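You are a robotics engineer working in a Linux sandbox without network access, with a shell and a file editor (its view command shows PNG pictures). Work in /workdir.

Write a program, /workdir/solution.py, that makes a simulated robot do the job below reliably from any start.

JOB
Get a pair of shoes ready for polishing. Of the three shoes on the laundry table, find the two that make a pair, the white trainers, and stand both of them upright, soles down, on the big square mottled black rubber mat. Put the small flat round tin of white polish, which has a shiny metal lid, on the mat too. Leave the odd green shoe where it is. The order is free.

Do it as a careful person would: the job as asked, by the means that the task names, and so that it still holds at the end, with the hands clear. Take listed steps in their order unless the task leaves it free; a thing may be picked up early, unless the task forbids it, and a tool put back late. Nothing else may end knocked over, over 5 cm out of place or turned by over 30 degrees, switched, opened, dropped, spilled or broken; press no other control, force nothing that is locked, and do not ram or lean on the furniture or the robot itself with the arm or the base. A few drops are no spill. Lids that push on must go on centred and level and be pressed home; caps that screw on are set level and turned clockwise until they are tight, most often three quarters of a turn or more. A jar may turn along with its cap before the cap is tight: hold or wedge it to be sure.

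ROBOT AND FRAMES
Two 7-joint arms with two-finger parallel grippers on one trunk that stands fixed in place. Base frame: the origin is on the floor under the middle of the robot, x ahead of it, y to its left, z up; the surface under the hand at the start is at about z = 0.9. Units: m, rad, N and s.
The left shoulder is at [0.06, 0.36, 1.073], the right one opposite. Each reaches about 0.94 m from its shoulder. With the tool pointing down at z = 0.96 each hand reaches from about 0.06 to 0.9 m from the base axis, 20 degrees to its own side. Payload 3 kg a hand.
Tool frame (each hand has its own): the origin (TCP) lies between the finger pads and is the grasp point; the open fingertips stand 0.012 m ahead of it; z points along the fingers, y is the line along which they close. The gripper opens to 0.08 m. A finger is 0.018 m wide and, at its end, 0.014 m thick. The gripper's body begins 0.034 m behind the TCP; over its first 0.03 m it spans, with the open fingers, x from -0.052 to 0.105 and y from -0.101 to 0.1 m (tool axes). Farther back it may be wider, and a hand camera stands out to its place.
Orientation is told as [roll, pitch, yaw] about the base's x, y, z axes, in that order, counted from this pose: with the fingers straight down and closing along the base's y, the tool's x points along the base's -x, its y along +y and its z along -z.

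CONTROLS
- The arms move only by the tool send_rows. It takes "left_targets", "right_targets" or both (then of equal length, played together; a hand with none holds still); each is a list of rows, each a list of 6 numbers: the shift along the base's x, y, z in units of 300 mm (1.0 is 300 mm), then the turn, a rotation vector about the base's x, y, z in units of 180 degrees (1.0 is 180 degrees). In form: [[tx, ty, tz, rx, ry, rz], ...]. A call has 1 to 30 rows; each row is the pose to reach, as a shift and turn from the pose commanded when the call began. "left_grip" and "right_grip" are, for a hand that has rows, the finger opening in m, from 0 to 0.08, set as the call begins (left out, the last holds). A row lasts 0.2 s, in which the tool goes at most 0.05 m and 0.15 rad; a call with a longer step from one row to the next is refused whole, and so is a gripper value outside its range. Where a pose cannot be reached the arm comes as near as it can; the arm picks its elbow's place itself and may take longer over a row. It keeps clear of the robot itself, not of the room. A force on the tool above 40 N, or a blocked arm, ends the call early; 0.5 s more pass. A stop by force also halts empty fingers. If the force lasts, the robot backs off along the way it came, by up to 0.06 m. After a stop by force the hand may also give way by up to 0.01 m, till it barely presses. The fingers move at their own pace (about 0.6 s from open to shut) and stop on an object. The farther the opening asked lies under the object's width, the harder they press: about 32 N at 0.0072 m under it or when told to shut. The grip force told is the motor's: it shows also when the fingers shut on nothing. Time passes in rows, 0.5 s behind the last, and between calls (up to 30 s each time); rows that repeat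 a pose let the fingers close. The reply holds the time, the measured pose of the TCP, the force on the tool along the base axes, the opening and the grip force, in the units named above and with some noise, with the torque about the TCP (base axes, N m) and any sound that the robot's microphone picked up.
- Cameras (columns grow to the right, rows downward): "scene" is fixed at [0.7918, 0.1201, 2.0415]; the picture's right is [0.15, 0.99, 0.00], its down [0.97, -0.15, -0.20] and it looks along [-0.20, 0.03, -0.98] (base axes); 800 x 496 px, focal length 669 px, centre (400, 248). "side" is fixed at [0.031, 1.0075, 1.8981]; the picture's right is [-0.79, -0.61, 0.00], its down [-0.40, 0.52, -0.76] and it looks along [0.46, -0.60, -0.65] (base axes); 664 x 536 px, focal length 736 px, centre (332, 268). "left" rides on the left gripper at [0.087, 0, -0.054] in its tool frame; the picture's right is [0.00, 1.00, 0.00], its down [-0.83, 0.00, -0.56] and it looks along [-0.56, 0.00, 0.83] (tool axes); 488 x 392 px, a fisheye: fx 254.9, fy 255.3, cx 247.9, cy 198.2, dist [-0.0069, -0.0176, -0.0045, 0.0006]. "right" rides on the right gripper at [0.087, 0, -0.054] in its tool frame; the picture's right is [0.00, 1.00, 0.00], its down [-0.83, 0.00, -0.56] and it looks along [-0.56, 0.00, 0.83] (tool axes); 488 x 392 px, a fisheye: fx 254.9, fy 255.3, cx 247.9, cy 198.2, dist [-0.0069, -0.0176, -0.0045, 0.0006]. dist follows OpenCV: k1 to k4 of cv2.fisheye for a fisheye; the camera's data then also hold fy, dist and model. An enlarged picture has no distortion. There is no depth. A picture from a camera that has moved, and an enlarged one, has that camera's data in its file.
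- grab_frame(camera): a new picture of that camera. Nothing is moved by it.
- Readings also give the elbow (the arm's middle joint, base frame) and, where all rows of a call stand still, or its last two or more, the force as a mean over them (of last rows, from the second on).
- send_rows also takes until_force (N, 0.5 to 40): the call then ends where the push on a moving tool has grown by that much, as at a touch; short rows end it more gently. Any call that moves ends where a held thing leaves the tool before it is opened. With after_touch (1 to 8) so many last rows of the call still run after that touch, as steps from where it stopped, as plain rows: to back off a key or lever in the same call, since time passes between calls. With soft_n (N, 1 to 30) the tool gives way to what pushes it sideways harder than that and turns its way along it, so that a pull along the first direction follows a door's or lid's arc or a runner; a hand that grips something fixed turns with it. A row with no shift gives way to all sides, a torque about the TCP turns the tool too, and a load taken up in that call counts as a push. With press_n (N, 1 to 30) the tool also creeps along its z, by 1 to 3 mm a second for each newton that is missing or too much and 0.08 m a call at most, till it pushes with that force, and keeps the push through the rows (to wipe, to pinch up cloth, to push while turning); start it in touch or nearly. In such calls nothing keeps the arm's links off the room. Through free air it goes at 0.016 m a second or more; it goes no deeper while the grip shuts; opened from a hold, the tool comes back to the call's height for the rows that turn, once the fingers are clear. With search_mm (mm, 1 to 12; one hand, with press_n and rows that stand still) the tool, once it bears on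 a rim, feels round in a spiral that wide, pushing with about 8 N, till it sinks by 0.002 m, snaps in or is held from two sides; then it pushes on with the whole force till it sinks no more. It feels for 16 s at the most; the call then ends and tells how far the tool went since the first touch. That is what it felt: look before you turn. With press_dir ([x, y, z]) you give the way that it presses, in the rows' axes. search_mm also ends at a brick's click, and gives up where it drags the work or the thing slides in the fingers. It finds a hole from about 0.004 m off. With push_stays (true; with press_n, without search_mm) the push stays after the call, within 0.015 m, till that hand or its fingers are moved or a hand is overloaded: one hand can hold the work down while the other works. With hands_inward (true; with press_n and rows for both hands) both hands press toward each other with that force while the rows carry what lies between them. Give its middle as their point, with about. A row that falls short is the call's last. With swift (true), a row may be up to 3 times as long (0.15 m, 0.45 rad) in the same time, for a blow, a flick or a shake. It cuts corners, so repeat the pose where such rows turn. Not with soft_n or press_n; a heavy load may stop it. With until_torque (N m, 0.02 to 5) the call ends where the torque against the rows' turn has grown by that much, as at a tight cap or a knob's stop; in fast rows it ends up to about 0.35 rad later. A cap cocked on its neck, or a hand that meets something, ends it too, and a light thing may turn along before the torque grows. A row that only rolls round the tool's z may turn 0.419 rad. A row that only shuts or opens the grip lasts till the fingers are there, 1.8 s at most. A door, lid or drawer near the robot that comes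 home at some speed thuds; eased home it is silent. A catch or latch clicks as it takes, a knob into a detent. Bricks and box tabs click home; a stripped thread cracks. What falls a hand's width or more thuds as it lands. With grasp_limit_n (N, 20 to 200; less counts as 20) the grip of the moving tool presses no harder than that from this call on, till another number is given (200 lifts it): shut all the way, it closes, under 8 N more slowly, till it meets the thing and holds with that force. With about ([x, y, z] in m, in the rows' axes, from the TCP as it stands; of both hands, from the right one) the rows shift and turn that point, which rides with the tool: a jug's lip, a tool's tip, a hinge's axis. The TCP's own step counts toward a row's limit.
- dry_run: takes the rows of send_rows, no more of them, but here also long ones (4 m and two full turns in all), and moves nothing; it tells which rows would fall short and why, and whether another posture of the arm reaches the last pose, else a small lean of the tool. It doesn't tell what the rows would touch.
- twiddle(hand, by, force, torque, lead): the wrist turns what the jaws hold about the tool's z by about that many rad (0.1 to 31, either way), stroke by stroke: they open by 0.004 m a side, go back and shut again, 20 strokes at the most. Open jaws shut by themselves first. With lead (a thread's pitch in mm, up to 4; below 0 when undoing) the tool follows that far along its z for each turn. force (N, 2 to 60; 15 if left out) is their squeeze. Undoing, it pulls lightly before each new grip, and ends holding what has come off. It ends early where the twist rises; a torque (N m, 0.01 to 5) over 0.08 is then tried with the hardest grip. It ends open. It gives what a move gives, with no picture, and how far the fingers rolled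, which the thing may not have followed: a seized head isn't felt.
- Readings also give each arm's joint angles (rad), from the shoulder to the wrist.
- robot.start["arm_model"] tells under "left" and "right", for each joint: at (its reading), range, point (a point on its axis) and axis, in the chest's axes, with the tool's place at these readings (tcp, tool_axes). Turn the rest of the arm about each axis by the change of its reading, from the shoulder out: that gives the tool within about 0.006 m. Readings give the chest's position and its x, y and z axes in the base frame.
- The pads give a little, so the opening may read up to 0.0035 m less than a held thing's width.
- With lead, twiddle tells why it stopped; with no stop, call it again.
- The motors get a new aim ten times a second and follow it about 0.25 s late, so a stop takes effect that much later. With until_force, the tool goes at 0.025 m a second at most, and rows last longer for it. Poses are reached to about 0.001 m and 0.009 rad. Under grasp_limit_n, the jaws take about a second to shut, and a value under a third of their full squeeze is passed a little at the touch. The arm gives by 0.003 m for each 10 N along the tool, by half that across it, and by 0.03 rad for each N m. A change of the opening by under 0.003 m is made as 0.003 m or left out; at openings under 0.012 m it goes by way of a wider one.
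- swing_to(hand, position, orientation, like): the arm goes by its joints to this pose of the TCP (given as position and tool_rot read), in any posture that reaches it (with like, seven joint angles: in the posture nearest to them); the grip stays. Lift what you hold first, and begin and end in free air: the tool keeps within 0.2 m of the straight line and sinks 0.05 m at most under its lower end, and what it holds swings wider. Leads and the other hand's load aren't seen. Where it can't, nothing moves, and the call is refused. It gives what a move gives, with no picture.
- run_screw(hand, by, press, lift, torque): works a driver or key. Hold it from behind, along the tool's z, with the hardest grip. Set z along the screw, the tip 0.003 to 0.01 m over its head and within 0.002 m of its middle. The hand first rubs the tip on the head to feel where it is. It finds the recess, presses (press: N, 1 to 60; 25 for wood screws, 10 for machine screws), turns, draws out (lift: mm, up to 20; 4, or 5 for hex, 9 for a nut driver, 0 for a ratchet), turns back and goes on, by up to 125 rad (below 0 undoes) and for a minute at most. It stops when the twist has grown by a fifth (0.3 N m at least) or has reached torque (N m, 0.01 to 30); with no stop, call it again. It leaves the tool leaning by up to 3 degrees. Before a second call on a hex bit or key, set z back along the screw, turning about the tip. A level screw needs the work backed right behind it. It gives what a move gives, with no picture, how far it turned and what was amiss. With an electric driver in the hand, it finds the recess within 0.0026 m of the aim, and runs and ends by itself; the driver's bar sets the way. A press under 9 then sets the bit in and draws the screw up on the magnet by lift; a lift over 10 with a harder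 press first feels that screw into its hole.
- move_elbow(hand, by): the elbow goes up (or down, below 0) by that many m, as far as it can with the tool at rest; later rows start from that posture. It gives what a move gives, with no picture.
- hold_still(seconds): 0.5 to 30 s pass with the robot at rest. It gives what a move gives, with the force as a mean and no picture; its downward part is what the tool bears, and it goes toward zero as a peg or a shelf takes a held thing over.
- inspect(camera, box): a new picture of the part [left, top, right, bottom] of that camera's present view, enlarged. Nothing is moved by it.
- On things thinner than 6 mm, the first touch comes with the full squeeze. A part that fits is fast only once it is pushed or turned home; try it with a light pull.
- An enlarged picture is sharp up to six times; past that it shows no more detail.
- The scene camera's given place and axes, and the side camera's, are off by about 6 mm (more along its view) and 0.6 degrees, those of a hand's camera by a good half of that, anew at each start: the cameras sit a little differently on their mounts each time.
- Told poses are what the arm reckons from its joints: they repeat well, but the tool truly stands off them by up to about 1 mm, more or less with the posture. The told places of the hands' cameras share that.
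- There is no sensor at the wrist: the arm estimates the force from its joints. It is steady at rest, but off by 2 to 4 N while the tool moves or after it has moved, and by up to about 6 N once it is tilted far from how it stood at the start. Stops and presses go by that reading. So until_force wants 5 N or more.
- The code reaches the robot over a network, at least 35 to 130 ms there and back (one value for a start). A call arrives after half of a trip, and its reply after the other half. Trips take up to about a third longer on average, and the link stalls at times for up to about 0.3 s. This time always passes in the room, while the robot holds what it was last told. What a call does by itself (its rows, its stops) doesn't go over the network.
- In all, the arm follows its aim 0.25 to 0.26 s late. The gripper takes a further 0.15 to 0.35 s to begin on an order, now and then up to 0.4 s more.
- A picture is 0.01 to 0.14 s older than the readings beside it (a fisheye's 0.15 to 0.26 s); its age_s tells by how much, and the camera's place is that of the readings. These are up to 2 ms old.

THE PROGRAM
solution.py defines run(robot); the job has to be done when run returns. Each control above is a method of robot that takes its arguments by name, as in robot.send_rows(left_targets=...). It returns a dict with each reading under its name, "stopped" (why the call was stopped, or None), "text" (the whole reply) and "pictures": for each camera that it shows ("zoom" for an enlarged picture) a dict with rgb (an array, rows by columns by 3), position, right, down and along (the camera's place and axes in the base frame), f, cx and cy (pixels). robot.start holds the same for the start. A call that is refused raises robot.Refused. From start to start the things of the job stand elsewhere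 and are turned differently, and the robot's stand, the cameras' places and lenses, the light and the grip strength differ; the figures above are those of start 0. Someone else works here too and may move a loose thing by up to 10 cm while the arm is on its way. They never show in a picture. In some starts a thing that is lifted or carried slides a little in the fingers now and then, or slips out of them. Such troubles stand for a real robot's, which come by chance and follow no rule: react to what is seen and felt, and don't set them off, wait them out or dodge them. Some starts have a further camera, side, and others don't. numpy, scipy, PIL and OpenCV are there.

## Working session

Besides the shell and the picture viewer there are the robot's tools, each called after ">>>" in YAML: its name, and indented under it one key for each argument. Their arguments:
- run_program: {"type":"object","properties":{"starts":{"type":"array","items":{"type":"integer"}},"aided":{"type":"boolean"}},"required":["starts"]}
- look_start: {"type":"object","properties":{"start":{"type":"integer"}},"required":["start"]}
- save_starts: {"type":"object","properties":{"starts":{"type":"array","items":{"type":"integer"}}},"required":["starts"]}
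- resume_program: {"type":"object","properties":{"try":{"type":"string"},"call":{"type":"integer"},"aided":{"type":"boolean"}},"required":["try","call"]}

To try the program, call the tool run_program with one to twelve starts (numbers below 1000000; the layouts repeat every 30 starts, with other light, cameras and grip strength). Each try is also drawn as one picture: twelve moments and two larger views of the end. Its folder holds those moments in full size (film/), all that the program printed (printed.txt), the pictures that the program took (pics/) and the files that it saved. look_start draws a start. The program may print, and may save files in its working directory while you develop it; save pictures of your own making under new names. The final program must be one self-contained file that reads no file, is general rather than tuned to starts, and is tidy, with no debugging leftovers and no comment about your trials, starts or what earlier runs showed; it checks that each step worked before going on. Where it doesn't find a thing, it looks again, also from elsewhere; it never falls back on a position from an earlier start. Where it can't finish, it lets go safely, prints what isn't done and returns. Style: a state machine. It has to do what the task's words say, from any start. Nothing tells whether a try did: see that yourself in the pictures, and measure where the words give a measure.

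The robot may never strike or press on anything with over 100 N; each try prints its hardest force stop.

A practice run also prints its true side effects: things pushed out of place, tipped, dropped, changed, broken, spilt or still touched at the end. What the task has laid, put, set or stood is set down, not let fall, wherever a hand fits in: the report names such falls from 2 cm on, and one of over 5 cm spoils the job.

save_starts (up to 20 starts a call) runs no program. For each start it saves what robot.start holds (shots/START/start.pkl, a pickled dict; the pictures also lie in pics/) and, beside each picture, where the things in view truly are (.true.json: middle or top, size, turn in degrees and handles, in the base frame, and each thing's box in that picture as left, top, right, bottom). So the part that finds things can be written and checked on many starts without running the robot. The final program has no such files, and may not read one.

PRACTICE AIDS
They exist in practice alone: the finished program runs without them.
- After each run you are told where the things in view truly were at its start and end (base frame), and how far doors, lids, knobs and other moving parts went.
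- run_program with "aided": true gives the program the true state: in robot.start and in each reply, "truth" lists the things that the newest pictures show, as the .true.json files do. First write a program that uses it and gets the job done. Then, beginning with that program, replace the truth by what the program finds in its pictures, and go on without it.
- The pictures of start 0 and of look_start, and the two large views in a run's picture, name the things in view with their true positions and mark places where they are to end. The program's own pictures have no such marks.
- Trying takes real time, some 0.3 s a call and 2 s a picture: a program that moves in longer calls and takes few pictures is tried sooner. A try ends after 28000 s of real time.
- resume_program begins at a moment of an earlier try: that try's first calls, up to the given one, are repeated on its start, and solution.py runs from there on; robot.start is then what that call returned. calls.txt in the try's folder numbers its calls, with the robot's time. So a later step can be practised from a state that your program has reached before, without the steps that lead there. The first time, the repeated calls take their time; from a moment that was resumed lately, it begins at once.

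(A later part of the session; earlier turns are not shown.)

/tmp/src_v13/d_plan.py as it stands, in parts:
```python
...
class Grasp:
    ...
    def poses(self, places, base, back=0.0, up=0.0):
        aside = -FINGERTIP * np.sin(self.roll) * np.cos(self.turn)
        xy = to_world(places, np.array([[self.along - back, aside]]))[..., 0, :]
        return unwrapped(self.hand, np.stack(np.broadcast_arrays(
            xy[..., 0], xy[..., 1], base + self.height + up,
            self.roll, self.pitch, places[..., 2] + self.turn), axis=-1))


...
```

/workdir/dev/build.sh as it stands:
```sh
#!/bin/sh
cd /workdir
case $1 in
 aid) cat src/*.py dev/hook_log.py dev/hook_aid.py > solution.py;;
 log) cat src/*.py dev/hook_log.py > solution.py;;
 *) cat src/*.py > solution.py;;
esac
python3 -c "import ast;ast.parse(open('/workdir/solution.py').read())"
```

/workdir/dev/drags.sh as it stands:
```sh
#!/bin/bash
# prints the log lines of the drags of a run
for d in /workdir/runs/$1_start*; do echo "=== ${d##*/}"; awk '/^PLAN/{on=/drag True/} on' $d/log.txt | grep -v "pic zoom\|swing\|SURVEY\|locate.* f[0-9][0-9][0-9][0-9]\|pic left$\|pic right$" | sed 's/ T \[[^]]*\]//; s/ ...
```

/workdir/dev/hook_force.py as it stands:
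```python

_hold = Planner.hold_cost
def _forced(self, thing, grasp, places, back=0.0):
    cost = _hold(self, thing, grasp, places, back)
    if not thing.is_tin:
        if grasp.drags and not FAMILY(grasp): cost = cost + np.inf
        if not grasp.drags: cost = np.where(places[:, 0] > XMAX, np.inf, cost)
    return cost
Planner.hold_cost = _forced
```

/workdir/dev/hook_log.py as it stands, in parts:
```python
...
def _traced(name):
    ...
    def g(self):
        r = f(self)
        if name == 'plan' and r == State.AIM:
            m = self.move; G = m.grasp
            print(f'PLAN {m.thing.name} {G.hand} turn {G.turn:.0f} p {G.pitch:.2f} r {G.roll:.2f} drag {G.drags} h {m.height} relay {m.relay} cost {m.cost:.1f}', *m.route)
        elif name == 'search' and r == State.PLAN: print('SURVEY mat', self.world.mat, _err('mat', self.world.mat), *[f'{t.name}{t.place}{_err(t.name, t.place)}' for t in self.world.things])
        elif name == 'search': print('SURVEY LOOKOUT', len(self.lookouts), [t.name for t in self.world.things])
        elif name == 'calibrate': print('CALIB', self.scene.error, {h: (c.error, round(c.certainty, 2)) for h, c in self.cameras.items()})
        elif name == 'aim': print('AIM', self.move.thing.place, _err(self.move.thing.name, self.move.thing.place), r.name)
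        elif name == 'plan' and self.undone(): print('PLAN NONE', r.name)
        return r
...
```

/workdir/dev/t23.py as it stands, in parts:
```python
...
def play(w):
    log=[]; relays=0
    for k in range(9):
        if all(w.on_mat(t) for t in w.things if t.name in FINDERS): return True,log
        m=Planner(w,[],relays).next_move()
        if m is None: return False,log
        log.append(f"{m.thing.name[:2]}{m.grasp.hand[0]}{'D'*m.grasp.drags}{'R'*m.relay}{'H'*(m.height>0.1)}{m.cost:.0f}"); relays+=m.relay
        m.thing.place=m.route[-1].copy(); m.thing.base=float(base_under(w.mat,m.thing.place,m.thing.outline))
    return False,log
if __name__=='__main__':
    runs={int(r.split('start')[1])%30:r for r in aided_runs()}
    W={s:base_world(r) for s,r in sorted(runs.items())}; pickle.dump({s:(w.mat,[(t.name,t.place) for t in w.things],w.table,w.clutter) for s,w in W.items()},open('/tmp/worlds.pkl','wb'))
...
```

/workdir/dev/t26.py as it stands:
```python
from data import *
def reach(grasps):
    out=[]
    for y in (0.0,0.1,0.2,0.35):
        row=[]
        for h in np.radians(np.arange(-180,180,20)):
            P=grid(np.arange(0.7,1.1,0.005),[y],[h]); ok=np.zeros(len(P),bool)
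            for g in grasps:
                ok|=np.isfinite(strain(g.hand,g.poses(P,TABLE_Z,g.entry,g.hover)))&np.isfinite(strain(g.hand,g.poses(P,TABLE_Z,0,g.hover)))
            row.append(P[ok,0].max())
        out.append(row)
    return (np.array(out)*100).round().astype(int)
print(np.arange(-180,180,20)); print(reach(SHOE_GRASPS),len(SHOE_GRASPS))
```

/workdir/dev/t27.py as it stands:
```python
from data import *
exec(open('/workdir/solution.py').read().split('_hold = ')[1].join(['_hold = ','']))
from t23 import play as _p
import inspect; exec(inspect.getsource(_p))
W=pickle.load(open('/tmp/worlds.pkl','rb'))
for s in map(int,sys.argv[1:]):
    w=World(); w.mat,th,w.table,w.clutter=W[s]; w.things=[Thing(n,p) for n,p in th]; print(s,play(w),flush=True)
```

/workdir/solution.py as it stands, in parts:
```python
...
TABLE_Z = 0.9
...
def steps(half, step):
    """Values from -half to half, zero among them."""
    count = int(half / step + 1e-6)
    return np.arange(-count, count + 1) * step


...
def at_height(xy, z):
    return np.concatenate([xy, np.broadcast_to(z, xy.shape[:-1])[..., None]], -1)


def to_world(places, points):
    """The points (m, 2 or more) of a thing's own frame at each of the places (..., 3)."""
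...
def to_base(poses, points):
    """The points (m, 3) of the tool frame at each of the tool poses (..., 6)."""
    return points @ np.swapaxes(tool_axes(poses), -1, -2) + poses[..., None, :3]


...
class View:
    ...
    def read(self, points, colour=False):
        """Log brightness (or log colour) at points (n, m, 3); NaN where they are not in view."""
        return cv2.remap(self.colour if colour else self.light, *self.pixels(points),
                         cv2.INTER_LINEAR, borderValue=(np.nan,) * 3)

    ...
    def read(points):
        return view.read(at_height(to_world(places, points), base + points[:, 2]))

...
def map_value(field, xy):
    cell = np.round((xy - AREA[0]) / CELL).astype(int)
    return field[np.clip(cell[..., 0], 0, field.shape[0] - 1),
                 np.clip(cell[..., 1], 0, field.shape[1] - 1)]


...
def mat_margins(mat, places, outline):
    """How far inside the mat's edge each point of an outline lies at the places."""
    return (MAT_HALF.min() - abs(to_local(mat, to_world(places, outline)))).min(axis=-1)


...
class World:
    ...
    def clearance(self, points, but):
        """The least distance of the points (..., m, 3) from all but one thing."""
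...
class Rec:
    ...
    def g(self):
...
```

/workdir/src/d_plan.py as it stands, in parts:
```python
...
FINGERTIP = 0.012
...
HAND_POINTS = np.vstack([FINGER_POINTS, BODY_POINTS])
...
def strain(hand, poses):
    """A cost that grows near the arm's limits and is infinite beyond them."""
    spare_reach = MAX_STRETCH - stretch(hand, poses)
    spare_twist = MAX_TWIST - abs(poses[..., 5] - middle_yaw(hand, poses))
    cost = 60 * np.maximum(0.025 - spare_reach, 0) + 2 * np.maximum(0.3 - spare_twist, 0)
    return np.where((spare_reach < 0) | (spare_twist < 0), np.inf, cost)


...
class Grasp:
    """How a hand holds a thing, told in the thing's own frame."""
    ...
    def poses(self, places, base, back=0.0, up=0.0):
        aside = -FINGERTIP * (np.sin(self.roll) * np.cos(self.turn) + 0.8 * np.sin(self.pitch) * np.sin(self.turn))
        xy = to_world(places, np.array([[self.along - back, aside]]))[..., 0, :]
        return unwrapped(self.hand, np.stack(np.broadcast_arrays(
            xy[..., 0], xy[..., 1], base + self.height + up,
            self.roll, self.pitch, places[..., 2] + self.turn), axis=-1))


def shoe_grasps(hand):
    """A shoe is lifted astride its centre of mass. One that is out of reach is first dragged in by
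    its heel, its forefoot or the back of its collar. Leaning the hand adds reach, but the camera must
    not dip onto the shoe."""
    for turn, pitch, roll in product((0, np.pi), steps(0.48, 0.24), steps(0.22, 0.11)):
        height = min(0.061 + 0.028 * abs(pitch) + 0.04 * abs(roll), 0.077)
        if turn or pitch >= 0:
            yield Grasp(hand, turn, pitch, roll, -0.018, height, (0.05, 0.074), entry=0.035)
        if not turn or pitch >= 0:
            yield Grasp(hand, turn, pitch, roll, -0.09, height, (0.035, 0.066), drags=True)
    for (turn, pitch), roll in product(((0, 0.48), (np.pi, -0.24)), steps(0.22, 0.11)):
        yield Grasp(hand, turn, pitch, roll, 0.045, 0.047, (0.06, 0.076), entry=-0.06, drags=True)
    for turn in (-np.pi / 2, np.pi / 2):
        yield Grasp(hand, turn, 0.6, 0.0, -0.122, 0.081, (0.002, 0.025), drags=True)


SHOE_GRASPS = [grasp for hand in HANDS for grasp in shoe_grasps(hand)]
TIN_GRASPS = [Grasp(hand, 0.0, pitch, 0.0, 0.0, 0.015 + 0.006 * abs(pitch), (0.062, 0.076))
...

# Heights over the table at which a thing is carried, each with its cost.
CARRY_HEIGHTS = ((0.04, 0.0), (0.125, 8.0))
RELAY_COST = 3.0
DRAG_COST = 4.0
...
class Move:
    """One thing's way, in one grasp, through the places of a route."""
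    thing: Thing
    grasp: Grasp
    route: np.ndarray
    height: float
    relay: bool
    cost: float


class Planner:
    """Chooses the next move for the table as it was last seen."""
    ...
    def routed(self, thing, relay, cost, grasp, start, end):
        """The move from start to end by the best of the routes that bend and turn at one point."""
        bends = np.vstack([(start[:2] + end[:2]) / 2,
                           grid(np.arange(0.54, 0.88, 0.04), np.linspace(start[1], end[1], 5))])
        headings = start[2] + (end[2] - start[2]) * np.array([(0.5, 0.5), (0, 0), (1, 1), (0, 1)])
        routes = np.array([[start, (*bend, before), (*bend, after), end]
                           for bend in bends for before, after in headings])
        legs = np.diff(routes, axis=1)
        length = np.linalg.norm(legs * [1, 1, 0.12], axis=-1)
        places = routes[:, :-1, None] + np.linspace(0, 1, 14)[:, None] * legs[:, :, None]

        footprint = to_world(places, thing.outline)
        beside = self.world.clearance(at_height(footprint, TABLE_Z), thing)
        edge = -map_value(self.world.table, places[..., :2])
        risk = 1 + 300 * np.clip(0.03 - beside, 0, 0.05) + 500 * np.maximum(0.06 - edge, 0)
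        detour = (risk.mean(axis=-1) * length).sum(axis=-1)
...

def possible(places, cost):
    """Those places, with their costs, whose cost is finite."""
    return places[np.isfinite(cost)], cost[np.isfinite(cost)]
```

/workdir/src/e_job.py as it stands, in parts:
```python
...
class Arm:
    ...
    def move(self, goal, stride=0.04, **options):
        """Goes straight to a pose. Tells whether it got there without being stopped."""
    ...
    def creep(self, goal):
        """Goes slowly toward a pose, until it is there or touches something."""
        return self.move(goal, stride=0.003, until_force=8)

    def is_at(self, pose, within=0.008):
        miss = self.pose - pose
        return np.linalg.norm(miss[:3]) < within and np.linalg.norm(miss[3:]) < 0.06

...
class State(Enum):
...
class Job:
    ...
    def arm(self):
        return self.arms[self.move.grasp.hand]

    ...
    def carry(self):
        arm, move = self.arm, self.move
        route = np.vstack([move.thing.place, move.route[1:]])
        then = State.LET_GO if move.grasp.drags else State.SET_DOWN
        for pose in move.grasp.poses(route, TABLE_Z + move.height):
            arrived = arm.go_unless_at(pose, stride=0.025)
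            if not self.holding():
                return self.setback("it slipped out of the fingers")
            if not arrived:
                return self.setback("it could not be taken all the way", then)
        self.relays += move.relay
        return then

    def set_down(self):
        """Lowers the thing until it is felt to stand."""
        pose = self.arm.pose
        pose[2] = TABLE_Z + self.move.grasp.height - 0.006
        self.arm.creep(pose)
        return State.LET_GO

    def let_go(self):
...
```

```bash
cd /workdir; dev/build.sh log; cat dev/hook_force.py >> solution.py; cat >> solution.py <<'E'
XMAX = 0.73
FAMILY = lambda g: g.along < -0.1
MAX_PLANS = 7
E
cd dev; OMP_NUM_THREADS=1 python3 t27.py 16 10 1 11 0 8 7
```

```text
16 (True, ['trl4', 'trlDR16', 'trl3', 'til1'])
10 (True, ['trr2', 'trlDR16', 'trr2', 'til1'])
1 (True, ['trr3', 'trrDR15', 'trr2', 'til3'])
11 (True, ['trr3', 'trlDR16', 'trr3', 'til1'])
0 (False, ['trr1', 'til3'])
8 (False, ['trr2', 'til5'])
7 (False, ['trlR6', 'trr1', 'til1'])
```

>>> run_program:
  starts: [16,10,1,11]
  aided: true

```text
start 16: the program ran to its end; ended at 222 s after 127 calls; force stops 0; side effects: none; picture: runs/018_start16/film.png
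truly, at the start (base frame, m): white polish tin middle [0.634, 0.389, 0.912], turned 79.0 degrees; rubber mat middle [0.648, -0.163, 0.904], turned 91.0 degrees; trainer middle [0.669, 0.199, 0.945], turned 58.0 degrees; trainer middle [0.903, 0.209, 0.945], turned -70.0 degrees; garden clog middle [0.838, 0.523, 0.945], turned 123.0 degrees; kitchen scale middle [0.638, -0.6, 0.909], turned -90.0 degrees
truly, at the end (base frame, m): white polish tin middle [0.634, 0.389, 0.912], turned 79.0 degrees; rubber mat middle [0.648, -0.163, 0.904], turned 91.0 degrees; trainer middle [0.608, -0.271, 0.953], turned -5.0 degrees; trainer middle [0.903, 0.209, 0.945], turned -70.0 degrees; garden clog middle [0.838, 0.523, 0.945], turned 123.0 degrees; kitchen scale tare button middle [0.552, -0.655, 0.919], slid to -0.0 (shut 0.0, open 0.002); kitchen scale middle [0.638, -0.6, 0.909], turned -90.0 degrees
truly, parts that move: kitchen scale tare button slides from 0 (shut) to 2 (open) mm: -0 at the start, -0 to -0 on the way, -0 at the end; spray bottle trigger turns from 0 (shut) to 20 (open) degrees: -0 at the start, -0 to -0 on the way, -0 at the end
trainer: the fingers met something
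trainer: the fingers met something
trainer: the fingers met something
trainer: the fingers met something
trainer: the fingers met something
trainer: the fingers met something
Not seen on the mat: trainer, tin.

start 10: the program ran to its end; ended at 241 s after 127 calls; force stops 0; side effects: none; picture: runs/018_start10/film.png
truly, at the start (base frame, m): white polish tin middle [0.683, 0.158, 0.912], turned 16.0 degrees; rubber mat middle [0.69, -0.273, 0.904], turned 0.0 degrees; trainer middle [0.57, 0.137, 0.945], turned 90.0 degrees; trainer middle [0.825, 0.101, 0.945], turned -104.0 degrees; garden clog middle [0.575, 0.424, 0.945], turned -53.0 degrees
truly, at the end (base frame, m): white polish tin middle [0.683, 0.158, 0.912], turned 16.0 degrees; rubber mat middle [0.69, -0.273, 0.904], turned 0.0 degrees; trainer middle [0.69, -0.403, 0.953], turned 1.0 degrees; trainer middle [0.825, 0.101, 0.945], turned -104.0 degrees; garden clog middle [0.575, 0.424, 0.945], turned -53.0 degrees; kitchen scale tare button middle [0.552, -0.705, 0.919], slid to -0.0 (shut 0.0, open 0.002); kitchen scale middle [0.638, -0.65, 0.909], turned -90.0 degrees
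truly, parts that move: kitchen scale tare button slides from 0 (shut) to 2 (open) mm: -0 at the start, -0 to -0 on the way, -0 at the end; iron heat dial turns from 0 (shut) to 270 (open) degrees: 0 at the start, 0 to 0 on the way, 0 at the end; spray bottle trigger turns from 0 (shut) to 20 (open) degrees: -0 at the start, -0 to -0 on the way, -0 at the end
trainer: the fingers met something
trainer: the fingers met something
trainer: the fingers met something
trainer: the fingers met something
trainer: the fingers met something
trainer: the fingers met something
Not seen on the mat: trainer, tin.

start 1: the program ran to its end; ended at 223 s after 127 calls; force stops 2, the hardest at 40 N; side effects: none; picture: runs/018_start1/film.png
truly, at the start (base frame, m): white polish tin middle [0.753, 0.521, 0.912], turned 90.0 degrees; rubber mat middle [0.701, -0.222, 0.904], turned 3.0 degrees; trainer middle [0.617, 0.18, 0.945], turned 90.0 degrees; trainer middle [0.775, 0.21, 0.945], turned 67.0 degrees; garden clog middle [0.942, 0.517, 0.945], turned 0.0 degrees; softener salt tub middle [1.008, -0.15, 0.96], turned 0.0 degrees; measuring beaker middle [1.045, -0.32, 0.975], turned 0.0 degrees
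truly, at the end (base frame, m): white polish tin middle [0.753, 0.521, 0.912], turned 90.0 degrees; rubber mat middle [0.701, -0.222, 0.904], turned 3.0 degrees; trainer middle [0.643, 0.136, 0.945], turned 99.0 degrees; trainer middle [0.775, 0.21, 0.945], turned 67.0 degrees; garden clog middle [0.942, 0.517, 0.945], turned 0.0 degrees; kitchen scale tare button middle [0.552, -0.705, 0.919], slid to -0.0 (shut 0.0, open 0.002); kitchen scale middle [0.638, -0.65, 0.909], turned -90.0 degrees
truly, parts that move: kitchen scale tare button slides from 0 (shut) to 2 (open) mm: -0 at the start, -0 to -0 on the way, -0 at the end; spray bottle trigger turns from 0 (shut) to 20 (open) degrees: -0 at the start, -0 to -0 on the way, -0 at the end
trainer: it slipped out of the fingers
trainer: it is not seen where it was
trainer: the fingers met something
trainer: the fingers met something
trainer: the fingers met something
trainer: the fingers met something
trainer: the fingers met something
Not seen on the mat: trainer, trainer, tin.

start 11: the program ran to its end; ended at 239 s after 129 calls; force stops 0; side effects: none; picture: runs/018_start11/film.png
truly, at the start (base frame, m): white polish tin middle [0.642, 0.448, 0.912], turned -89.0 degrees; rubber mat middle [0.692, -0.157, 0.904], turned 180.0 degrees; trainer middle [0.572, 0.212, 0.945], turned 108.0 degrees; trainer middle [0.782, 0.248, 0.945], turned 66.0 degrees; garden clog middle [0.829, 0.561, 0.945], turned -160.0 degrees; softener salt tub middle [1.008, -0.1, 0.96], turned 0.0 degrees
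truly, at the end (base frame, m): white polish tin middle [0.642, 0.448, 0.912], turned -89.0 degrees; rubber mat middle [0.692, -0.157, 0.904], turned -180.0 degrees; trainer middle [0.694, -0.283, 0.953], turned 180.0 degrees; trainer middle [0.782, 0.248, 0.945], turned 66.0 degrees; garden clog middle [0.829, 0.561, 0.945], turned -160.0 degrees; kitchen scale tare button middle [0.552, -0.655, 0.919], slid to -0.0 (shut 0.0, open 0.002); kitchen scale middle [0.638, -0.6, 0.909], turned -90.0 degrees
truly, parts that move: kitchen scale tare button slides from 0 (shut) to 2 (open) mm: -0 at the start, -0 to -0 on the way, -0 at the end; iron heat dial turns from 0 (shut) to 270 (open) degrees: 0 at the start, 0 to 0 on the way, 0 at the end; spray bottle trigger turns from 0 (shut) to 20 (open) degrees: -0 at the start, -0 to -0 on the way, -0 at the end
trainer: the fingers met something
trainer: the fingers met something
trainer: the fingers met something
trainer: the fingers met something
trainer: the fingers met something
trainer: the fingers met something
Not seen on the mat: trainer, tin.
```

```bash
cd /workdir; dev/drags.sh 018
```

```text
=== 018_start1
PLAN trainer left turn 2 p 0.60 r 0.00 drag True h 0.0 relay True cost 14.7 [0.638 0.137 1.72 ] [0.62  0.133 1.72 ] [0.62  0.133 1.72 ] [0.57  0.12  1.047]
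   locate trainer f255 [0.644 0.136 1.715] 1.48 <1,-0,-1> 
AIM [0.644 0.136 1.715] <1,-0,-1> GRIP
   #58 t=96.9 left [0.6667, 0.0154, 1.0034] [-0.008, 0.599, -3.002] w 0.08 F [-1.7, 0.8, -0.6] stopped in row 15 (left hand): the force on the tool passed its limit at 40
trainer: the fingers met something
   #64 pic scene
PLAN trainer right turn 2 p 0.60 r 0.00 drag True h 0.0 relay True cost 14.7 [0.638 0.137 1.715] [0.62  0.133 1.715] [0.62  0.133 1.715] [0.57  0.12  1.047]
   locate trainer f255 [0.643 0.136 1.725] 1.37 <0,-0,-0> 
AIM [0.643 0.136 1.725] <0,-0,-0> GRIP
   #73 t=125.0 right [0.6671, 0.0166, 1.0043] [-0.008, 0.599, -2.987] w 0.0798 F [-0.3, -0.3, 1.1] stopped in row 14 (right hand): TOUCH
trainer: the fingers met something
   #79 pic scene
PLAN trainer left turn 2 p 0.60 r 0.00 drag True h 0.0 relay True cost 16.2 [0.638 0.137 1.72 ] [0.62  0.133 1.72 ] [0.62  0.133 1.72 ] [0.57  0.12  1.047]
   locate trainer f255 [0.644 0.136 1.72 ] 1.49 <1,-0,-0> 
AIM [0.644 0.136 1.72 ] <1,-0,-0> GRIP
   #88 t=152.8 left [0.6673, 0.0151, 1.0045] [0.002, 0.597, -2.99] w 0.08 F [-1.2, 0.9, -0.4] stopped in row 14 (left hand): the force on the tool passed its limit at 40 
trainer: the fingers met something
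   #94 pic scene
PLAN trainer right turn 2 p 0.60 r 0.00 drag True h 0.0 relay True cost 16.2 [0.638 0.137 1.715] [0.62  0.137 1.643] [0.62  0.137 1.643] [0.54  0.15  1.571]
   locate trainer f255 [0.643 0.136 1.73 ] 1.44 <0,0,0> 
AIM [0.643 0.136 1.73 ] <0,0,0> GRIP
   #103 t=181.2 right [0.6672, 0.0171, 1.0034] [-0.003, 0.606, -2.981] w 0.0798 F [-1.1, 0.4, 2.8] stopped in row 15 (right hand): TOUCH
trainer: the fingers met something
   #109 pic scene
PLAN trainer left turn 2 p 0.60 r 0.00 drag True h 0.0 relay True cost 17.7 [0.638 0.137 1.715] [0.62  0.133 1.715] [0.62  0.133 1.715] [0.57  0.12  1.047]
   locate trainer f255 [0.644 0.136 1.72 ] 1.51 <1,-0,-0> 
AIM [0.644 0.136 1.72 ] <1,-0,-0> GRIP
   #118 t=209.7 left [0.6668, 0.0164, 1.0034] [-0.002, 0.597, -2.993] w 0.08 F [-0.9, 2.1, -1.3] stopped in row 15 (left hand): TOUCH
trainer: the fingers met something
   #124 pic scene
=== 018_start10
PLAN trainer left turn -2 p 0.60 r 0.00 drag True h 0.0 relay True cost 16.1 [0.826 0.099 4.46 ] [0.86  0.074 4.46 ] [0.86  0.074 6.283] [ 0.72  -0.     6.283]
   locate trainer f255 [0.826 0.103 4.455] 1.47 <1,2,-1> 
AIM [0.826 0.103 4.455] <1,2,-1> GRIP
   #43 t=74.3 left [0.8612, 0.2193, 1.0021] [0.011, 0.6, 2.887] w 0.0801 F [-2.2, -1.9, -0.5] stopped in row 15 (left hand): TOUCH
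trainer: the fingers met something
   #49 pic scene
PLAN trainer left turn -2 p 0.60 r 0.00 drag True h 0.0 relay True cost 17.6 [0.826 0.099 4.455] [0.86  0.074 4.455] [0.86  0.074 6.283] [ 0.72  -0.     6.283]
   locate trainer f255 [0.826 0.103 4.455] 1.48 <1,2,-1> 
AIM [0.826 0.103 4.455] <1,2,-1> GRIP
   #58 t=102.7 left [0.8617, 0.2201, 1.0011] [0.007, 0.602, 2.89] w 0.0801 F [0.9, 0.6, 2.4] stopped in row 16 (left hand): TOUCH
trainer: the fingers met something
   #64 pic scene
PLAN trainer left turn -2 p 0.60 r 0.00 drag True h 0.0 relay True cost 19.1 [0.826 0.099 4.455] [0.86  0.074 4.455] [0.86  0.074 6.283] [ 0.72  -0.     6.283]
   locate trainer f255 [0.826 0.103 4.45 ] 1.47 <1,2,-1> 
AIM [0.826 0.103 4.45 ] <1,2,-1> GRIP
   #73 t=133.4 left [0.8631, 0.2196, 1.0016] [0.003, 0.598, 2.88] w 0.0801 F [-0.7, -1.5, 0.3] stopped in row 16 (left hand): TOUCH
trainer: the fingers met something
   #79 pic scene
PLAN trainer left turn -2 p 0.60 r 0.00 drag True h 0.0 relay True cost 20.6 [0.827 0.099 4.46 ] [0.86  0.074 4.46 ] [0.86  0.074 6.283] [ 0.72  -0.     6.283]
   locate trainer f255 [0.826 0.102 4.45 ] 1.49 <1,1,-1> 
AIM [0.826 0.102 4.45 ] <1,1,-1> GRIP
   #88 t=164.9 left [0.8627, 0.2186, 1.002] [0.005, 0.604, 2.884] w 0.0801 F [0.6, -2.2, 0.9] stopped in row 15 (left hand): TOUCH
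trainer: the fingers met something
   #94 pic scene
PLAN trainer left turn -2 p 0.60 r 0.00 drag True h 0.0 relay True cost 22.1 [0.827 0.099 4.46 ] [0.86  0.074 4.46 ] [0.86  0.074 6.283] [ 0.72  -0.     6.283]
   locate trainer f255 [0.826 0.103 4.46 ] 1.48 <1,2,-0> 
AIM [0.826 0.103 4.46 ] <1,2,-0> GRIP
   #103 t=195.9 left [0.8616, 0.2204, 1.0023] [0.004, 0.601, 2.896] w 0.0801 F [-0.8, -1.6, -0.2] stopped in row 16 (left hand): TOUCH
trainer: the fingers met something
   #109 pic scene
PLAN trainer left turn -2 p 0.60 r 0.00 drag True h 0.0 relay True cost 23.6 [0.827 0.099 4.46 ] [0.86  0.074 4.46 ] [0.86  0.074 6.283] [ 0.72  -0.     6.283]
   locate trainer f255 [0.826 0.103 4.46 ] 1.47 <1,2,-0> 
AIM [0.826 0.103 4.46 ] <1,2,-0> GRIP
   #118 t=226.0 left [0.8615, 0.2203, 1.0027] [0.002, 0.6, 2.892] w 0.0801 F [0.6, -2.3, 0.8] stopped in row 15 (left hand): TOUCH
trainer: the fingers met something
   #124 pic scene
=== 018_start11
PLAN trainer left turn 2 p 0.60 r 0.00 drag True h 0.0 relay True cost 16.2 [0.788 0.245 1.135] [0.679 0.228 1.353] [0.679 0.228 1.353] [0.57  0.21  1.571]
   locate trainer f255 [0.783 0.245 1.155] 1.45 <1,-3,0> 
AIM [0.783 0.245 1.155] <1,-3,0> GRIP
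   #45 t=81.9 left [0.739, 0.1328, 1.0042] [-0.004, 0.6, 2.726] w 0.0801 F [0.1, 1.0, 1.4] stopped in row 15 (left hand): TOUCH
trainer: the fingers met something
   #51 pic scene
PLAN trainer left turn 2 p 0.60 r 0.00 drag True h 0.0 relay True cost 17.7 [0.788 0.245 1.135] [0.679 0.228 1.353] [0.679 0.228 1.353] [0.57  0.21  1.571]
   locate trainer f255 [0.783 0.245 1.16 ] 1.45 <1,-3,0> 
AIM [0.783 0.245 1.16 ] <1,-3,0> GRIP
   #60 t=110.5 left [0.739, 0.1303, 1.0047] [-0.004, 0.602, 2.73] w 0.0801 F [0.2, 0.7, 0.8] stopped in row 14 (left hand): TOUCH
trainer: the fingers met something
   #66 pic scene
PLAN trainer left turn 2 p 0.60 r 0.00 drag True h 0.0 relay True cost 19.2 [0.788 0.245 1.135] [0.679 0.228 1.353] [0.679 0.228 1.353] [0.57  0.21  1.571]
   locate trainer f255 [0.783 0.244 1.155] 1.45 <1,-4,0> 
AIM [0.783 0.244 1.155] <1,-4,0> GRIP
   #75 t=139.4 left [0.7381, 0.13, 1.0023] [-0.014, 0.6, 2.718] w 0.0801 F [1.1, 1.1, 2.1] stopped in row 15 (left hand): TOUCH
trainer: the fingers met something
   #81 pic scene
PLAN trainer left turn 2 p 0.60 r 0.00 drag True h 0.0 relay True cost 20.7 [0.788 0.245 1.135] [0.679 0.227 1.353] [0.679 0.227 1.353] [0.57  0.21  1.571]
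   locate trainer f255 [0.784 0.245 1.155] 1.44 <2,-3,0> 
AIM [0.784 0.245 1.155] <2,-3,0> GRIP
   #90 t=168.0 left [0.739, 0.1316, 1.0026] [-0.008, 0.602, 2.723] w 0.0801 F [-0.3, 0.4, 1.8] stopped in row 15 (left hand): TOUCH
trainer: the fingers met something
   #96 pic scene
PLAN trainer left turn 2 p 0.60 r 0.00 drag True h 0.0 relay True cost 22.2 [0.788 0.245 1.135] [0.679 0.227 1.353] [0.679 0.227 1.353] [0.57  0.21  1.571]
   locate trainer f255 [0.783 0.244 1.155] 1.46 <1,-4,0> 
AIM [0.783 0.244 1.155] <1,-4,0> GRIP
   #105 t=196.2 left [0.7387, 0.1314, 1.0038] [-0.002, 0.6, 2.728] w 0.0801 F [-0.8, 1.5, 3.5] stopped in row 14 (left hand): TOUCH
trainer: the fingers met something
   #111 pic scene
PLAN trainer left turn 2 p 0.60 r 0.00 drag True h 0.0 relay True cost 23.7 [0.788 0.245 1.135] [0.679 0.227 1.353] [0.679 0.227 1.353] [0.57  0.21  1.571]
   locate trainer f255 [0.783 0.245 1.155] 1.45 <1,-3,0> 
AIM [0.783 0.245 1.155] <1,-3,0> GRIP
   #120 t=225.2 left [0.7389, 0.1315, 1.0044] [-0.002, 0.601, 2.73] w 0.0801 F [2.4, 0.4, 1.2] stopped in row 14 (left hand): TOUCH
trainer: the fingers met something
   #126 pic scene
=== 018_start16
PLAN trainer left turn -2 p 0.60 r 0.00 drag True h 0.0 relay True cost 16.0 [0.902 0.203 5.085] [0.811 0.176 5.422] [0.811 0.176 5.422] [0.72 0.15 5.76]
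   locate trainer f255 [0.903 0.212 5.06 ] 1.52 <-0,3,-0> 
AIM [0.903 0.212 5.06 ] <-0,3,-0> GRIP
   #43 t=74.6 left [0.8664, 0.3281, 1.0029] [0.009, 0.599, -2.792] w 0.08 F [1.1, -2.0, 2.0] stopped in row 15 (left hand): TOUCH
trainer: the fingers met something
   #49 pic scene
PLAN trainer left turn -2 p 0.60 r 0.00 drag True h 0.0 relay True cost 17.5 [0.902 0.203 5.085] [0.781 0.161 5.684] [0.781 0.161 5.684] [0.66  0.12  6.283]
   locate trainer f255 [0.903 0.212 5.06 ] 1.50 <-0,3,-0> 
AIM [0.903 0.212 5.06 ] <-0,3,-0> GRIP
   #58 t=100.8 left [0.866, 0.3281, 1.003] [0.005, 0.599, -2.791] w 0.08 F [0.7, -2.1, 1.5] stopped in row 15 (left hand): TOUCH
trainer: the fingers met something
   #64 pic scene
PLAN trainer left turn -2 p 0.60 r 0.00 drag True h 0.0 relay True cost 19.0 [0.902 0.203 5.085] [0.781 0.161 5.684] [0.781 0.161 5.684] [0.66  0.12  6.283]
   locate trainer f255 [0.903 0.212 5.06 ] 1.50 <-0,3,-0> 
AIM [0.903 0.212 5.06 ] <-0,3,-0> GRIP
   #73 t=128.3 left [0.8659, 0.3273, 1.0029] [0.009, 0.604, -2.793] w 0.08 F [2.7, -1.6, 2.6] stopped in row 14 (left hand): TOUCH
trainer: the fingers met something
   #79 pic scene
PLAN trainer left turn -2 p 0.60 r 0.00 drag True h 0.0 relay True cost 20.5 [0.902 0.203 5.085] [0.781 0.161 5.684] [0.781 0.161 5.684] [0.66  0.12  6.283]
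   locate trainer f255 [0.902 0.212 5.06 ] 1.51 <-1,3,-0> 
AIM [0.902 0.212 5.06 ] <-1,3,-0> GRIP
   #88 t=155.8 left [0.8654, 0.3279, 1.0028] [0.005, 0.597, -2.791] w 0.08 F [1.1, -1.7, 3.8] stopped in row 15 (left hand): TOUCH
trainer: the fingers met something
   #94 pic scene
PLAN trainer left turn -2 p 0.60 r 0.00 drag True h 0.0 relay True cost 22.0 [0.902 0.203 5.085] [0.781 0.161 5.684] [0.781 0.161 5.684] [0.66  0.12  6.283]
   locate trainer f255 [0.903 0.212 5.06 ] 1.51 <0,3,-0> 
AIM [0.903 0.212 5.06 ] <0,3,-0> GRIP
   #103 t=181.6 left [0.8666, 0.3276, 1.0029] [0.001, 0.599, -2.793] w 0.08 F [1.1, -1.4, 2.9] stopped in row 15 (left hand): TOUCH
trainer: the fingers met something
   #109 pic scene
PLAN trainer left turn -2 p 0.60 r 0.00 drag True h 0.0 relay True cost 23.5 [0.902 0.203 5.085] [0.781 0.161 5.684] [0.781 0.161 5.684] [0.66  0.12  6.283]
   locate trainer f255 [0.903 0.212 5.06 ] 1.52 <-0,3,-0> 
AIM [0.903 0.212 5.06 ] <-0,3,-0> GRIP
   #118 t=207.4 left [0.8656, 0.3286, 1.0023] [0.004, 0.6, -2.792] w 0.08 F [2.0, -0.1, 2.1] stopped in row 16 (left hand): TOUCH
trainer: the fingers met something
   #124 pic scene
```

```bash
cd /workdir; python3 - <<'E'
p='src/d_plan.py'; s=open(p).read()
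old=s[s.index('def shoe_grasps'):s.index('SHOE_GRASPS = ')]
new='''def shoe_grasps(hand):
    """A shoe is lifted astride its centre of mass. One that is out of reach is first dragged in by
    its heel or its forefoot. Leaning the hand adds reach, but the camera must not dip onto the shoe."""
    for turn, pitch, roll in product((0, np.pi), steps(0.48, 0.24), steps(0.33, 0.11)):
        height = min(0.061 + 0.028 * abs(pitch) + 0.04 * abs(roll), 0.077)
        if (turn or pitch >= 0) and abs(roll) < 0.3:
            yield Grasp(hand, turn, pitch, roll, -0.018, height, (0.05, 0.074), entry=0.035)
        if not turn or pitch >= 0:
            yield Grasp(hand, turn, pitch, roll, -0.09, height, (0.035, 0.066), drags=True)
        if (turn, pitch) in ((0, 0.48), (np.pi, -0.24)):
            yield Grasp(hand, turn, pitch, roll, 0.045, 0.047, (0.055, 0.076), entry=-0.06, drags=True)


'''
s=s.replace(old,new)
s=s.replace("aside = -FINGERTIP * (np.sin(self.roll) * np.cos(self.turn) + 0.8 * np.sin(self.pitch) * np.sin(self.turn))","aside = -FINGERTIP * np.sin(self.roll) * np.cos(self.turn)")
open(p,'w').write(s)
E
dev/build.sh log; cat dev/hook_force.py >> solution.py; cat >> solution.py <<'E'
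XMAX = 0.73
FAMILY = lambda g: g.along < 0 and abs(g.roll) > 0.3
MAX_PLANS = 5
E
cd dev; OMP_NUM_THREADS=1 python3 t26.py; OMP_NUM_THREADS=1 python3 t27.py 16 10 1 11
```

```text
[-180 -160 -140 -120 -100  -80  -60  -40  -20    0   20   40   60   80  100  120  140  160]
[[ 92  92  89  89  88  92  95  97  96  97  96  97  95  92  88  89  89  92]
 [ 96  96  94  90  88  94  98 100  99 100  99  96  91  89  91  92  92  95]
 [ 98  98  97  94  90  95  99 102 102 102 102  99  95  90  93  94  95  98]
 [ 98  99  99  97  93  93  99 102 104 103 104 102  98  93  93  95  96  96]] 220
16 (True, ['trl4', 'trlDR26', 'trl3', 'til1'])
10 (True, ['trr2', 'trlDR26', 'trr2', 'til1'])
1 (True, ['trr3', 'trlDR26', 'trr2', 'til3'])
11 (True, ['trr3', 'trlDR26', 'trr2', 'til1'])
```

>>> run_program:
  starts: [16,10,11]
  aided: true

```text
start 16: the program ran to its end; ended at 214 s after 124 calls; force stops 0; side effects: none; picture: runs/019_start16/film.png
truly, at the start (base frame, m): white polish tin middle [0.634, 0.389, 0.912], turned 79.0 degrees; rubber mat middle [0.648, -0.163, 0.904], turned 91.0 degrees; trainer middle [0.669, 0.199, 0.945], turned 58.0 degrees; trainer middle [0.903, 0.209, 0.945], turned -70.0 degrees; garden clog middle [0.838, 0.523, 0.945], turned 123.0 degrees; kitchen scale middle [0.638, -0.6, 0.909], turned -90.0 degrees
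truly, at the end (base frame, m): white polish tin middle [0.545, -0.034, 0.92], turned 80.0 degrees; rubber mat middle [0.648, -0.163, 0.904], turned 91.0 degrees; trainer middle [0.608, -0.269, 0.953], turned -5.0 degrees; trainer middle [0.647, -0.152, 0.953], turned 1.0 degrees; garden clog middle [0.838, 0.523, 0.945], turned 123.0 degrees; kitchen scale tare button middle [0.552, -0.655, 0.919], slid to -0.0 (shut 0.0, open 0.002); kitchen scale middle [0.638, -0.6, 0.909], turned -90.0 degrees
truly, parts that move: kitchen scale tare button slides from 0 (shut) to 2 (open) mm: -0 at the start, -0 to -0 on the way, -0 at the end; spray bottle trigger turns from 0 (shut) to 20 (open) degrees: -0 at the start, -0 to -0 on the way, -0 at the end
Both trainers and the tin are on the mat.

start 10: the program ran to its end; ended at 185 s after 103 calls; force stops 0; side effects: none; picture: runs/019_start10/film.png
truly, at the start (base frame, m): white polish tin middle [0.683, 0.158, 0.912], turned 16.0 degrees; rubber mat middle [0.69, -0.273, 0.904], turned 0.0 degrees; trainer middle [0.57, 0.137, 0.945], turned 90.0 degrees; trainer middle [0.825, 0.101, 0.945], turned -104.0 degrees; garden clog middle [0.575, 0.424, 0.945], turned -53.0 degrees
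truly, at the end (base frame, m): white polish tin middle [0.591, -0.139, 0.92], turned 16.0 degrees; rubber mat middle [0.69, -0.273, 0.904], turned 0.0 degrees; trainer middle [0.69, -0.397, 0.953], turned 0.0 degrees; trainer middle [0.689, -0.264, 0.953], turned -180.0 degrees; garden clog middle [0.575, 0.424, 0.945], turned -53.0 degrees; kitchen scale tare button middle [0.552, -0.705, 0.919], slid to -0.0 (shut 0.0, open 0.002); kitchen scale middle [0.638, -0.65, 0.909], turned -90.0 degrees
truly, parts that move: kitchen scale tare button slides from 0 (shut) to 2 (open) mm: -0 at the start, -0 to -0 on the way, -0 at the end; iron heat dial turns from 0 (shut) to 270 (open) degrees: 0 at the start, 0 to 0 on the way, 0 at the end; spray bottle trigger turns from 0 (shut) to 20 (open) degrees: -0 at the start, -0 to -0 on the way, -0 at the end
Both trainers and the tin are on the mat.

start 11: the program ran to its end; ended at 193 s after 107 calls; force stops 0; side effects: none; picture: runs/019_start11/film.png
truly, at the start (base frame, m): white polish tin middle [0.642, 0.448, 0.912], turned -89.0 degrees; rubber mat middle [0.692, -0.157, 0.904], turned 180.0 degrees; trainer middle [0.572, 0.212, 0.945], turned 108.0 degrees; trainer middle [0.782, 0.248, 0.945], turned 66.0 degrees; garden clog middle [0.829, 0.561, 0.945], turned -160.0 degrees; softener salt tub middle [1.008, -0.1, 0.96], turned 0.0 degrees
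truly, at the end (base frame, m): white polish tin middle [0.596, -0.026, 0.92], turned -149.0 degrees; rubber mat middle [0.692, -0.157, 0.904], turned -180.0 degrees; trainer middle [0.694, -0.284, 0.953], turned 180.0 degrees; trainer middle [0.653, -0.152, 0.953], turned 0.0 degrees; garden clog middle [0.829, 0.561, 0.945], turned -160.0 degrees; kitchen scale tare button middle [0.552, -0.655, 0.919], slid to -0.0 (shut 0.0, open 0.002); kitchen scale middle [0.638, -0.6, 0.909], turned -90.0 degrees
truly, parts that move: kitchen scale tare button slides from 0 (shut) to 2 (open) mm: -0 at the start, -0 to -0 on the way, -0 at the end; iron heat dial turns from 0 (shut) to 270 (open) degrees: 0 at the start, 0 to 0 on the way, 0 at the end; spray bottle trigger turns from 0 (shut) to 20 (open) degrees: -0 at the start, -0 to -0 on the way, -0 at the end; tumble dryer start button slides from 0 (shut) to 2 (open) mm: -0 at the start, -0 to -0 on the way, -0 at the end
Both trainers and the tin are on the mat.
```

```bash
cd /workdir; dev/drags.sh 019
```

```text
=== 019_start10
PLAN trainer left turn 0 p 0.00 r 0.33 drag True h 0.0 relay True cost 25.7 [0.826 0.099 4.46 ] [0.743 0.049 3.801] [0.743 0.049 3.801] [ 0.66  -0.     3.142]
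   locate trainer f255 [0.824 0.103 4.465] 1.50 <-1,2,-0> 
AIM [0.824 0.103 4.465] <-1,2,-0> GRIP
   #43 t=76.1 left [0.8422, 0.1912, 0.9734] [0.33, 0.002, -1.822] w 0.0801 F [-1.9, -0.4, -0.5] 
   #44 t=78.1 left [0.8426, 0.1917, 0.9774] [0.324, -0.002, -1.822] w 0.058 F [1.8, 2.1, 5.3] 
   #45 t=80.6 left [0.8132, 0.1093, 0.9771] [0.333, 0.002, -2.473] w 0.0543 F [4.8, 1.9, 9.2] 
   #46 t=83.2 left [0.7505, 0.0046, 0.9741] [0.317, 0.0, 3.136] w 0.0543 F [3.2, 6.3, 14.0] 
   SHORT [ 0.75   0.004  1.039  0.307  0.    -3.148] [ 0.748  0.001  1.032  0.335 -0.007 -3.148] "clock: 87.6\nleft_position: [0.7479, 0.0007, 1.032]\nleft_tool_rot: [0.3
   #52 pic scene trainer[ 0.659 -0.007  0.945]-176.0/0
=== 019_start11
PLAN trainer left turn 0 p 0.00 r -0.33 drag True h 0.0 relay True cost 25.6 [0.788 0.245 1.135] [0.724 0.183 0.568] [0.724 0.183 0.568] [0.66 0.12 0.  ]
   locate trainer f255 [0.782 0.246 1.145] 1.55 <-0,-2,-0> 
AIM [0.782 0.246 1.145] <-0,-2,-0> GRIP
   #45 t=80.5 left [0.7406, 0.1651, 0.975] [-0.33, 0.0, 1.143] w 0.0801 F [0.2, 1.1, 3.2] 
   #46 t=83.0 left [0.7408, 0.1648, 0.9782] [-0.323, -0.003, 1.149] w 0.0556 F [-1.5, -1.6, 7.7] 
   #47 t=83.8 left [0.7408, 0.1648, 0.9782] [-0.321, 0.002, 1.143] w 0.0556 F [-2.2, -1.6, 14.4] 
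   #48 t=86.7 left [0.6496, 0.1409, 0.9722] [-0.354, -0.011, 0.566] w 0.0437 F [6.9, 1.6, 11.4] 
   #49 t=87.5 left [0.6452, 0.1383, 0.9727] [-0.323, 0.007, 0.567] w 0.0437 F [4.3, 2.5, 8.3] 
   #50 t=89.7 left [0.5699, 0.1231, 0.972] [-0.325, -0.005, 0.002] w 0.0434 F [6.7, 3.1, 6.2] 
   #56 pic scene trainer[0.683 0.114 0.945]-2.0/0
=== 019_start16
PLAN trainer left turn 0 p 0.00 r 0.33 drag True h 0.0 relay True cost 26.2 [0.902 0.203 5.085] [0.811 0.176 5.422] [0.811 0.176 5.422] [0.72 0.15 5.76]
   locate trainer f255 [0.902 0.209 5.07 ] 1.52 <-1,-0,0> 
AIM [0.902 0.209 5.07 ] <-1,-0,0> GRIP
   #43 t=74.8 left [0.8668, 0.2916, 0.9738] [0.33, 0.002, -1.216] w 0.08 F [2.1, -2.1, 1.7] 
   #44 t=76.7 left [0.8662, 0.2923, 0.9795] [0.326, -0.003, -1.218] w 0.057 F [-0.2, -0.1, 8.1] 
   #45 t=77.5 left [0.8661, 0.2922, 0.9795] [0.326, -0.005, -1.218] w 0.057 F [-1.3, 2.5, 14.8] 
   #46 t=79.2 left [0.7537, 0.2422, 0.974] [0.366, -0.005, -0.85] w 0.0536 F [9.7, 1.5, 14.4] 
   #47 t=80.0 left [0.7497, 0.2419, 0.9743] [0.333, -0.007, -0.859] w 0.0536 F [11.4, 2.3, 14.0] 
   #48 t=81.6 left [0.6408, 0.1921, 0.9739] [0.321, -0.007, -0.529] w 0.0536 F [9.7, 1.6, 16.9] 
   SHORT [ 0.641  0.192  1.039  0.319 -0.005 -0.527] [ 0.636  0.191  1.029  0.302  0.016 -0.527] "clock: 85.6\nleft_position: [0.6356, 0.1909, 1.0292]\nleft_tool_rot: [0.
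   #54 pic scene trainer[0.735 0.165 0.945]-18.0/0
PLAN trainer left turn 0 p 0.00 r -0.33 drag True h 0.0 relay True cost 27.1 [0.735 0.159 5.975] [0.698 0.139 6.129] [0.698 0.139 6.129] [0.66  0.12  6.283]
   locate trainer f255 [0.734 0.164 5.965] 1.47 <-1,-1,-0> 
AIM [0.734 0.164 5.965] <-1,-1,-0> GRIP
   #63 t=109.1 left [0.6492, 0.1957, 0.9743] [-0.33, 0.0, -0.32] w 0.08 F [0.7, -1.4, 0.5] 
   #64 t=111.5 left [0.6494, 0.195, 0.978] [-0.319, -0.009, -0.317] w 0.0589 F [-3.3, -1.3, 9.0] 
   #65 t=112.7 left [0.6126, 0.1608, 0.977] [-0.318, -0.005, -0.154] w 0.0589 F [5.3, 4.2, 13.2] 
   #66 t=113.4 left [0.6112, 0.1586, 0.9766] [-0.316, -0.007, -0.148] w 0.0592 F [8.5, 7.9, 16.4] 
   #67 t=114.7 left [0.5697, 0.1229, 0.9759] [-0.34, 0.002, -0.012] w 0.0598 F [9.8, 3.7, 19.8] 
   SHORT [ 0.571  0.124  1.039 -0.323 -0.004 -0.017] [ 0.565  0.12   1.025 -0.365  0.019 -0.007] "clock: 118.7\nleft_position: [0.5647, 0.1198, 1.0249]\nleft_tool_rot: [-
   #73 pic scene trainer[0.665 0.106 0.945]-9.0/0
```

```bash
cd /workdir; python3 - <<'E'
p='src/d_plan.py'; s=open(p).read()
s=s.replace('''# Heights over the table at which a thing is carried, each with its cost.
CARRY_HEIGHTS = ((0.04, 0.0), (0.125, 8.0))
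''','''# A thing's heights over the table at the four places of a route, with a cost for each choice.
# It is carried low, so that a slip does no harm, or else over a shoe as far as the route's bend.
CARRY_HEIGHTS = (((0.04, 0.04, 0.04, 0.04), 0.0), ((0.125, 0.125, 0.04, 0.04), 8.0))
DRAG_HEIGHTS = (((0.005, 0.005, 0.005, 0.005), 0.0),)
''')
s=s.replace('''    route: np.ndarray
    height: float
''','''    route: np.ndarray
    heights: np.ndarray
''')
old=s[s.index("        legs = np.diff(routes, axis=1)"):s.index("def possible(")]
new='''        length = np.linalg.norm(np.diff(routes, axis=1) * [1, 1, 0.12], axis=-1)
        places = along_legs(routes)
        footprint = to_world(places, thing.outline)
        beside = self.world.clearance(at_height(footprint, TABLE_Z), thing)
        edge = -map_value(self.world.table, places[..., :2])
        risk = 1 + 300 * np.clip(0.03 - beside, 0, 0.05) + 500 * np.maximum(0.06 - edge, 0)
        if grasp.drags:
            catches = mat_margins(self.world.mat, places, thing.outline).max(axis=(1, 2, 3)) > 0
            cost = np.where(catches, np.inf, cost)

        moves = []
        for heights, price in DRAG_HEIGHTS if grasp.drags else CARRY_HEIGHTS:
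            heights = np.array(heights)
            up = along_legs(heights[:, None])
            poses = grasp.poses(places, TABLE_Z + up[..., 0])
            points = np.concatenate([at_height(footprint, TABLE_Z + up),
                                     to_base(poses, HAND_POINTS)], axis=-2)
            gap = self.world.clearance(points, thing).min(axis=(1, 2))
            tightest = min(0.008, self.world.clearance(points[0, 0, 0], thing) - 0.001)
            free = (gap > tightest) & np.isfinite(strain(grasp.hand, poses)).all(axis=(1, 2))
            detour = ((risk + 100 * (up[..., 0] - heights[-1])).mean(axis=-1) * length).sum(axis=-1)
            total = np.where(free, cost + price + detour, np.inf)
            moves.append(Move(thing, grasp, routes[total.argmin()], heights, relay, total.min()))
        return min(moves, key=lambda move: move.cost)


def along_legs(routes):
    """For routes (..., places, n), evenly spaced values along each leg: (..., legs, 14, n)."""
    return np.linspace(routes[..., :-1, :], routes[..., 1:, :], 14, axis=-2)


'''
s=s.replace(old,new); open(p,'w').write(s)
p='src/e_job.py'; s=open(p).read()
s=s.replace("TABLE_Z + move.height)","TABLE_Z + move.heights)")
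s=s.replace('''        """Lowers the thing until it is felt to stand."""
        pose = self.arm.pose
        pose[2] = TABLE_Z + self.move.grasp.height - 0.006
        self.arm.creep(pose)
        return State.LET_GO
''','''        """Lowers the thing until it is felt to stand. A touch that comes early is tried again."""
        pose = self.arm.pose
        pose[2] = TABLE_Z + self.move.grasp.height - 0.006
        self.arm.creep(pose)
        if not self.arm.is_at(pose, within=0.025):
            self.arm.creep(pose)
        return State.LET_GO
''')
open(p,'w').write(s)
for p in ('dev/hook_log.py','dev/t23.py'):
    s=open(p).read().replace('{m.height}','{m.heights[0]}').replace('(m.height>0.1)','(m.heights[0]>0.1)'); open(p,'w').write(s)
E
sed -i 's/    runs={int(r.split/    runs={int(r.split/; s/for r in aided_runs()}/for r in aided_runs() if r[14:17]<"014"}/' dev/t23.py
sed -i "s/'H'\*(m.heights\[0\]>0.1)/'H'*bool(m.heights[0]>0.1)/" dev/t23.py
dev/build.sh log; cat >> solution.py <<'E'
TIN_GRASPS = [g for g in TIN_GRASPS if g.pitch > 0.3]
_g = grasps_for
def grasps_for(thing):
    return [g for g in _g(thing) if not thing.is_tin or g.pitch == (0.6 if thing.place[1] > 0.45 else 0.4)]
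_routed = Planner.routed
_C = CARRY_HEIGHTS
def _r(self, thing, *a):
    global CARRY_HEIGHTS
    CARRY_HEIGHTS = _C[1:] if thing.is_tin and thing.place[1] > 0.6 else _C
    return _routed(self, thing, *a)
Planner.routed = _r
MAX_PLANS = 7
E
cd dev; rm -f /tmp/fail_*; (OMP_NUM_THREADS=1 nohup python3 t23.py 0 100 > /tmp/p0.txt 2>&1 &) ; sleep 1; (OMP_NUM_THREADS=1 nohup python3 t23.py 100 200 > /tmp/p1.txt 2>&1 &); sleep 100; tail -n 4 /tmp/p0.txt /tmp/p1.txt
```

```text
==> /tmp/p0.txt <==
6 6 ok trr3 trrDR16 trr2 til2 12s
7 7 ok trlR4 trr1 trl3 til1 18s
8 8 ok trlR4 trr1 trl6 til6 15s
9 9 ok trr2 trl6 til2 6s

==> /tmp/p1.txt <==
106 6 ok trr2 trr6 til2 8s
107 7 ok trlR6 trr1 trl3 til1 17s
108 8 ok trr3 trl5 tilH17 7s
109 9 ok trl5 trl4 til4 8s
```

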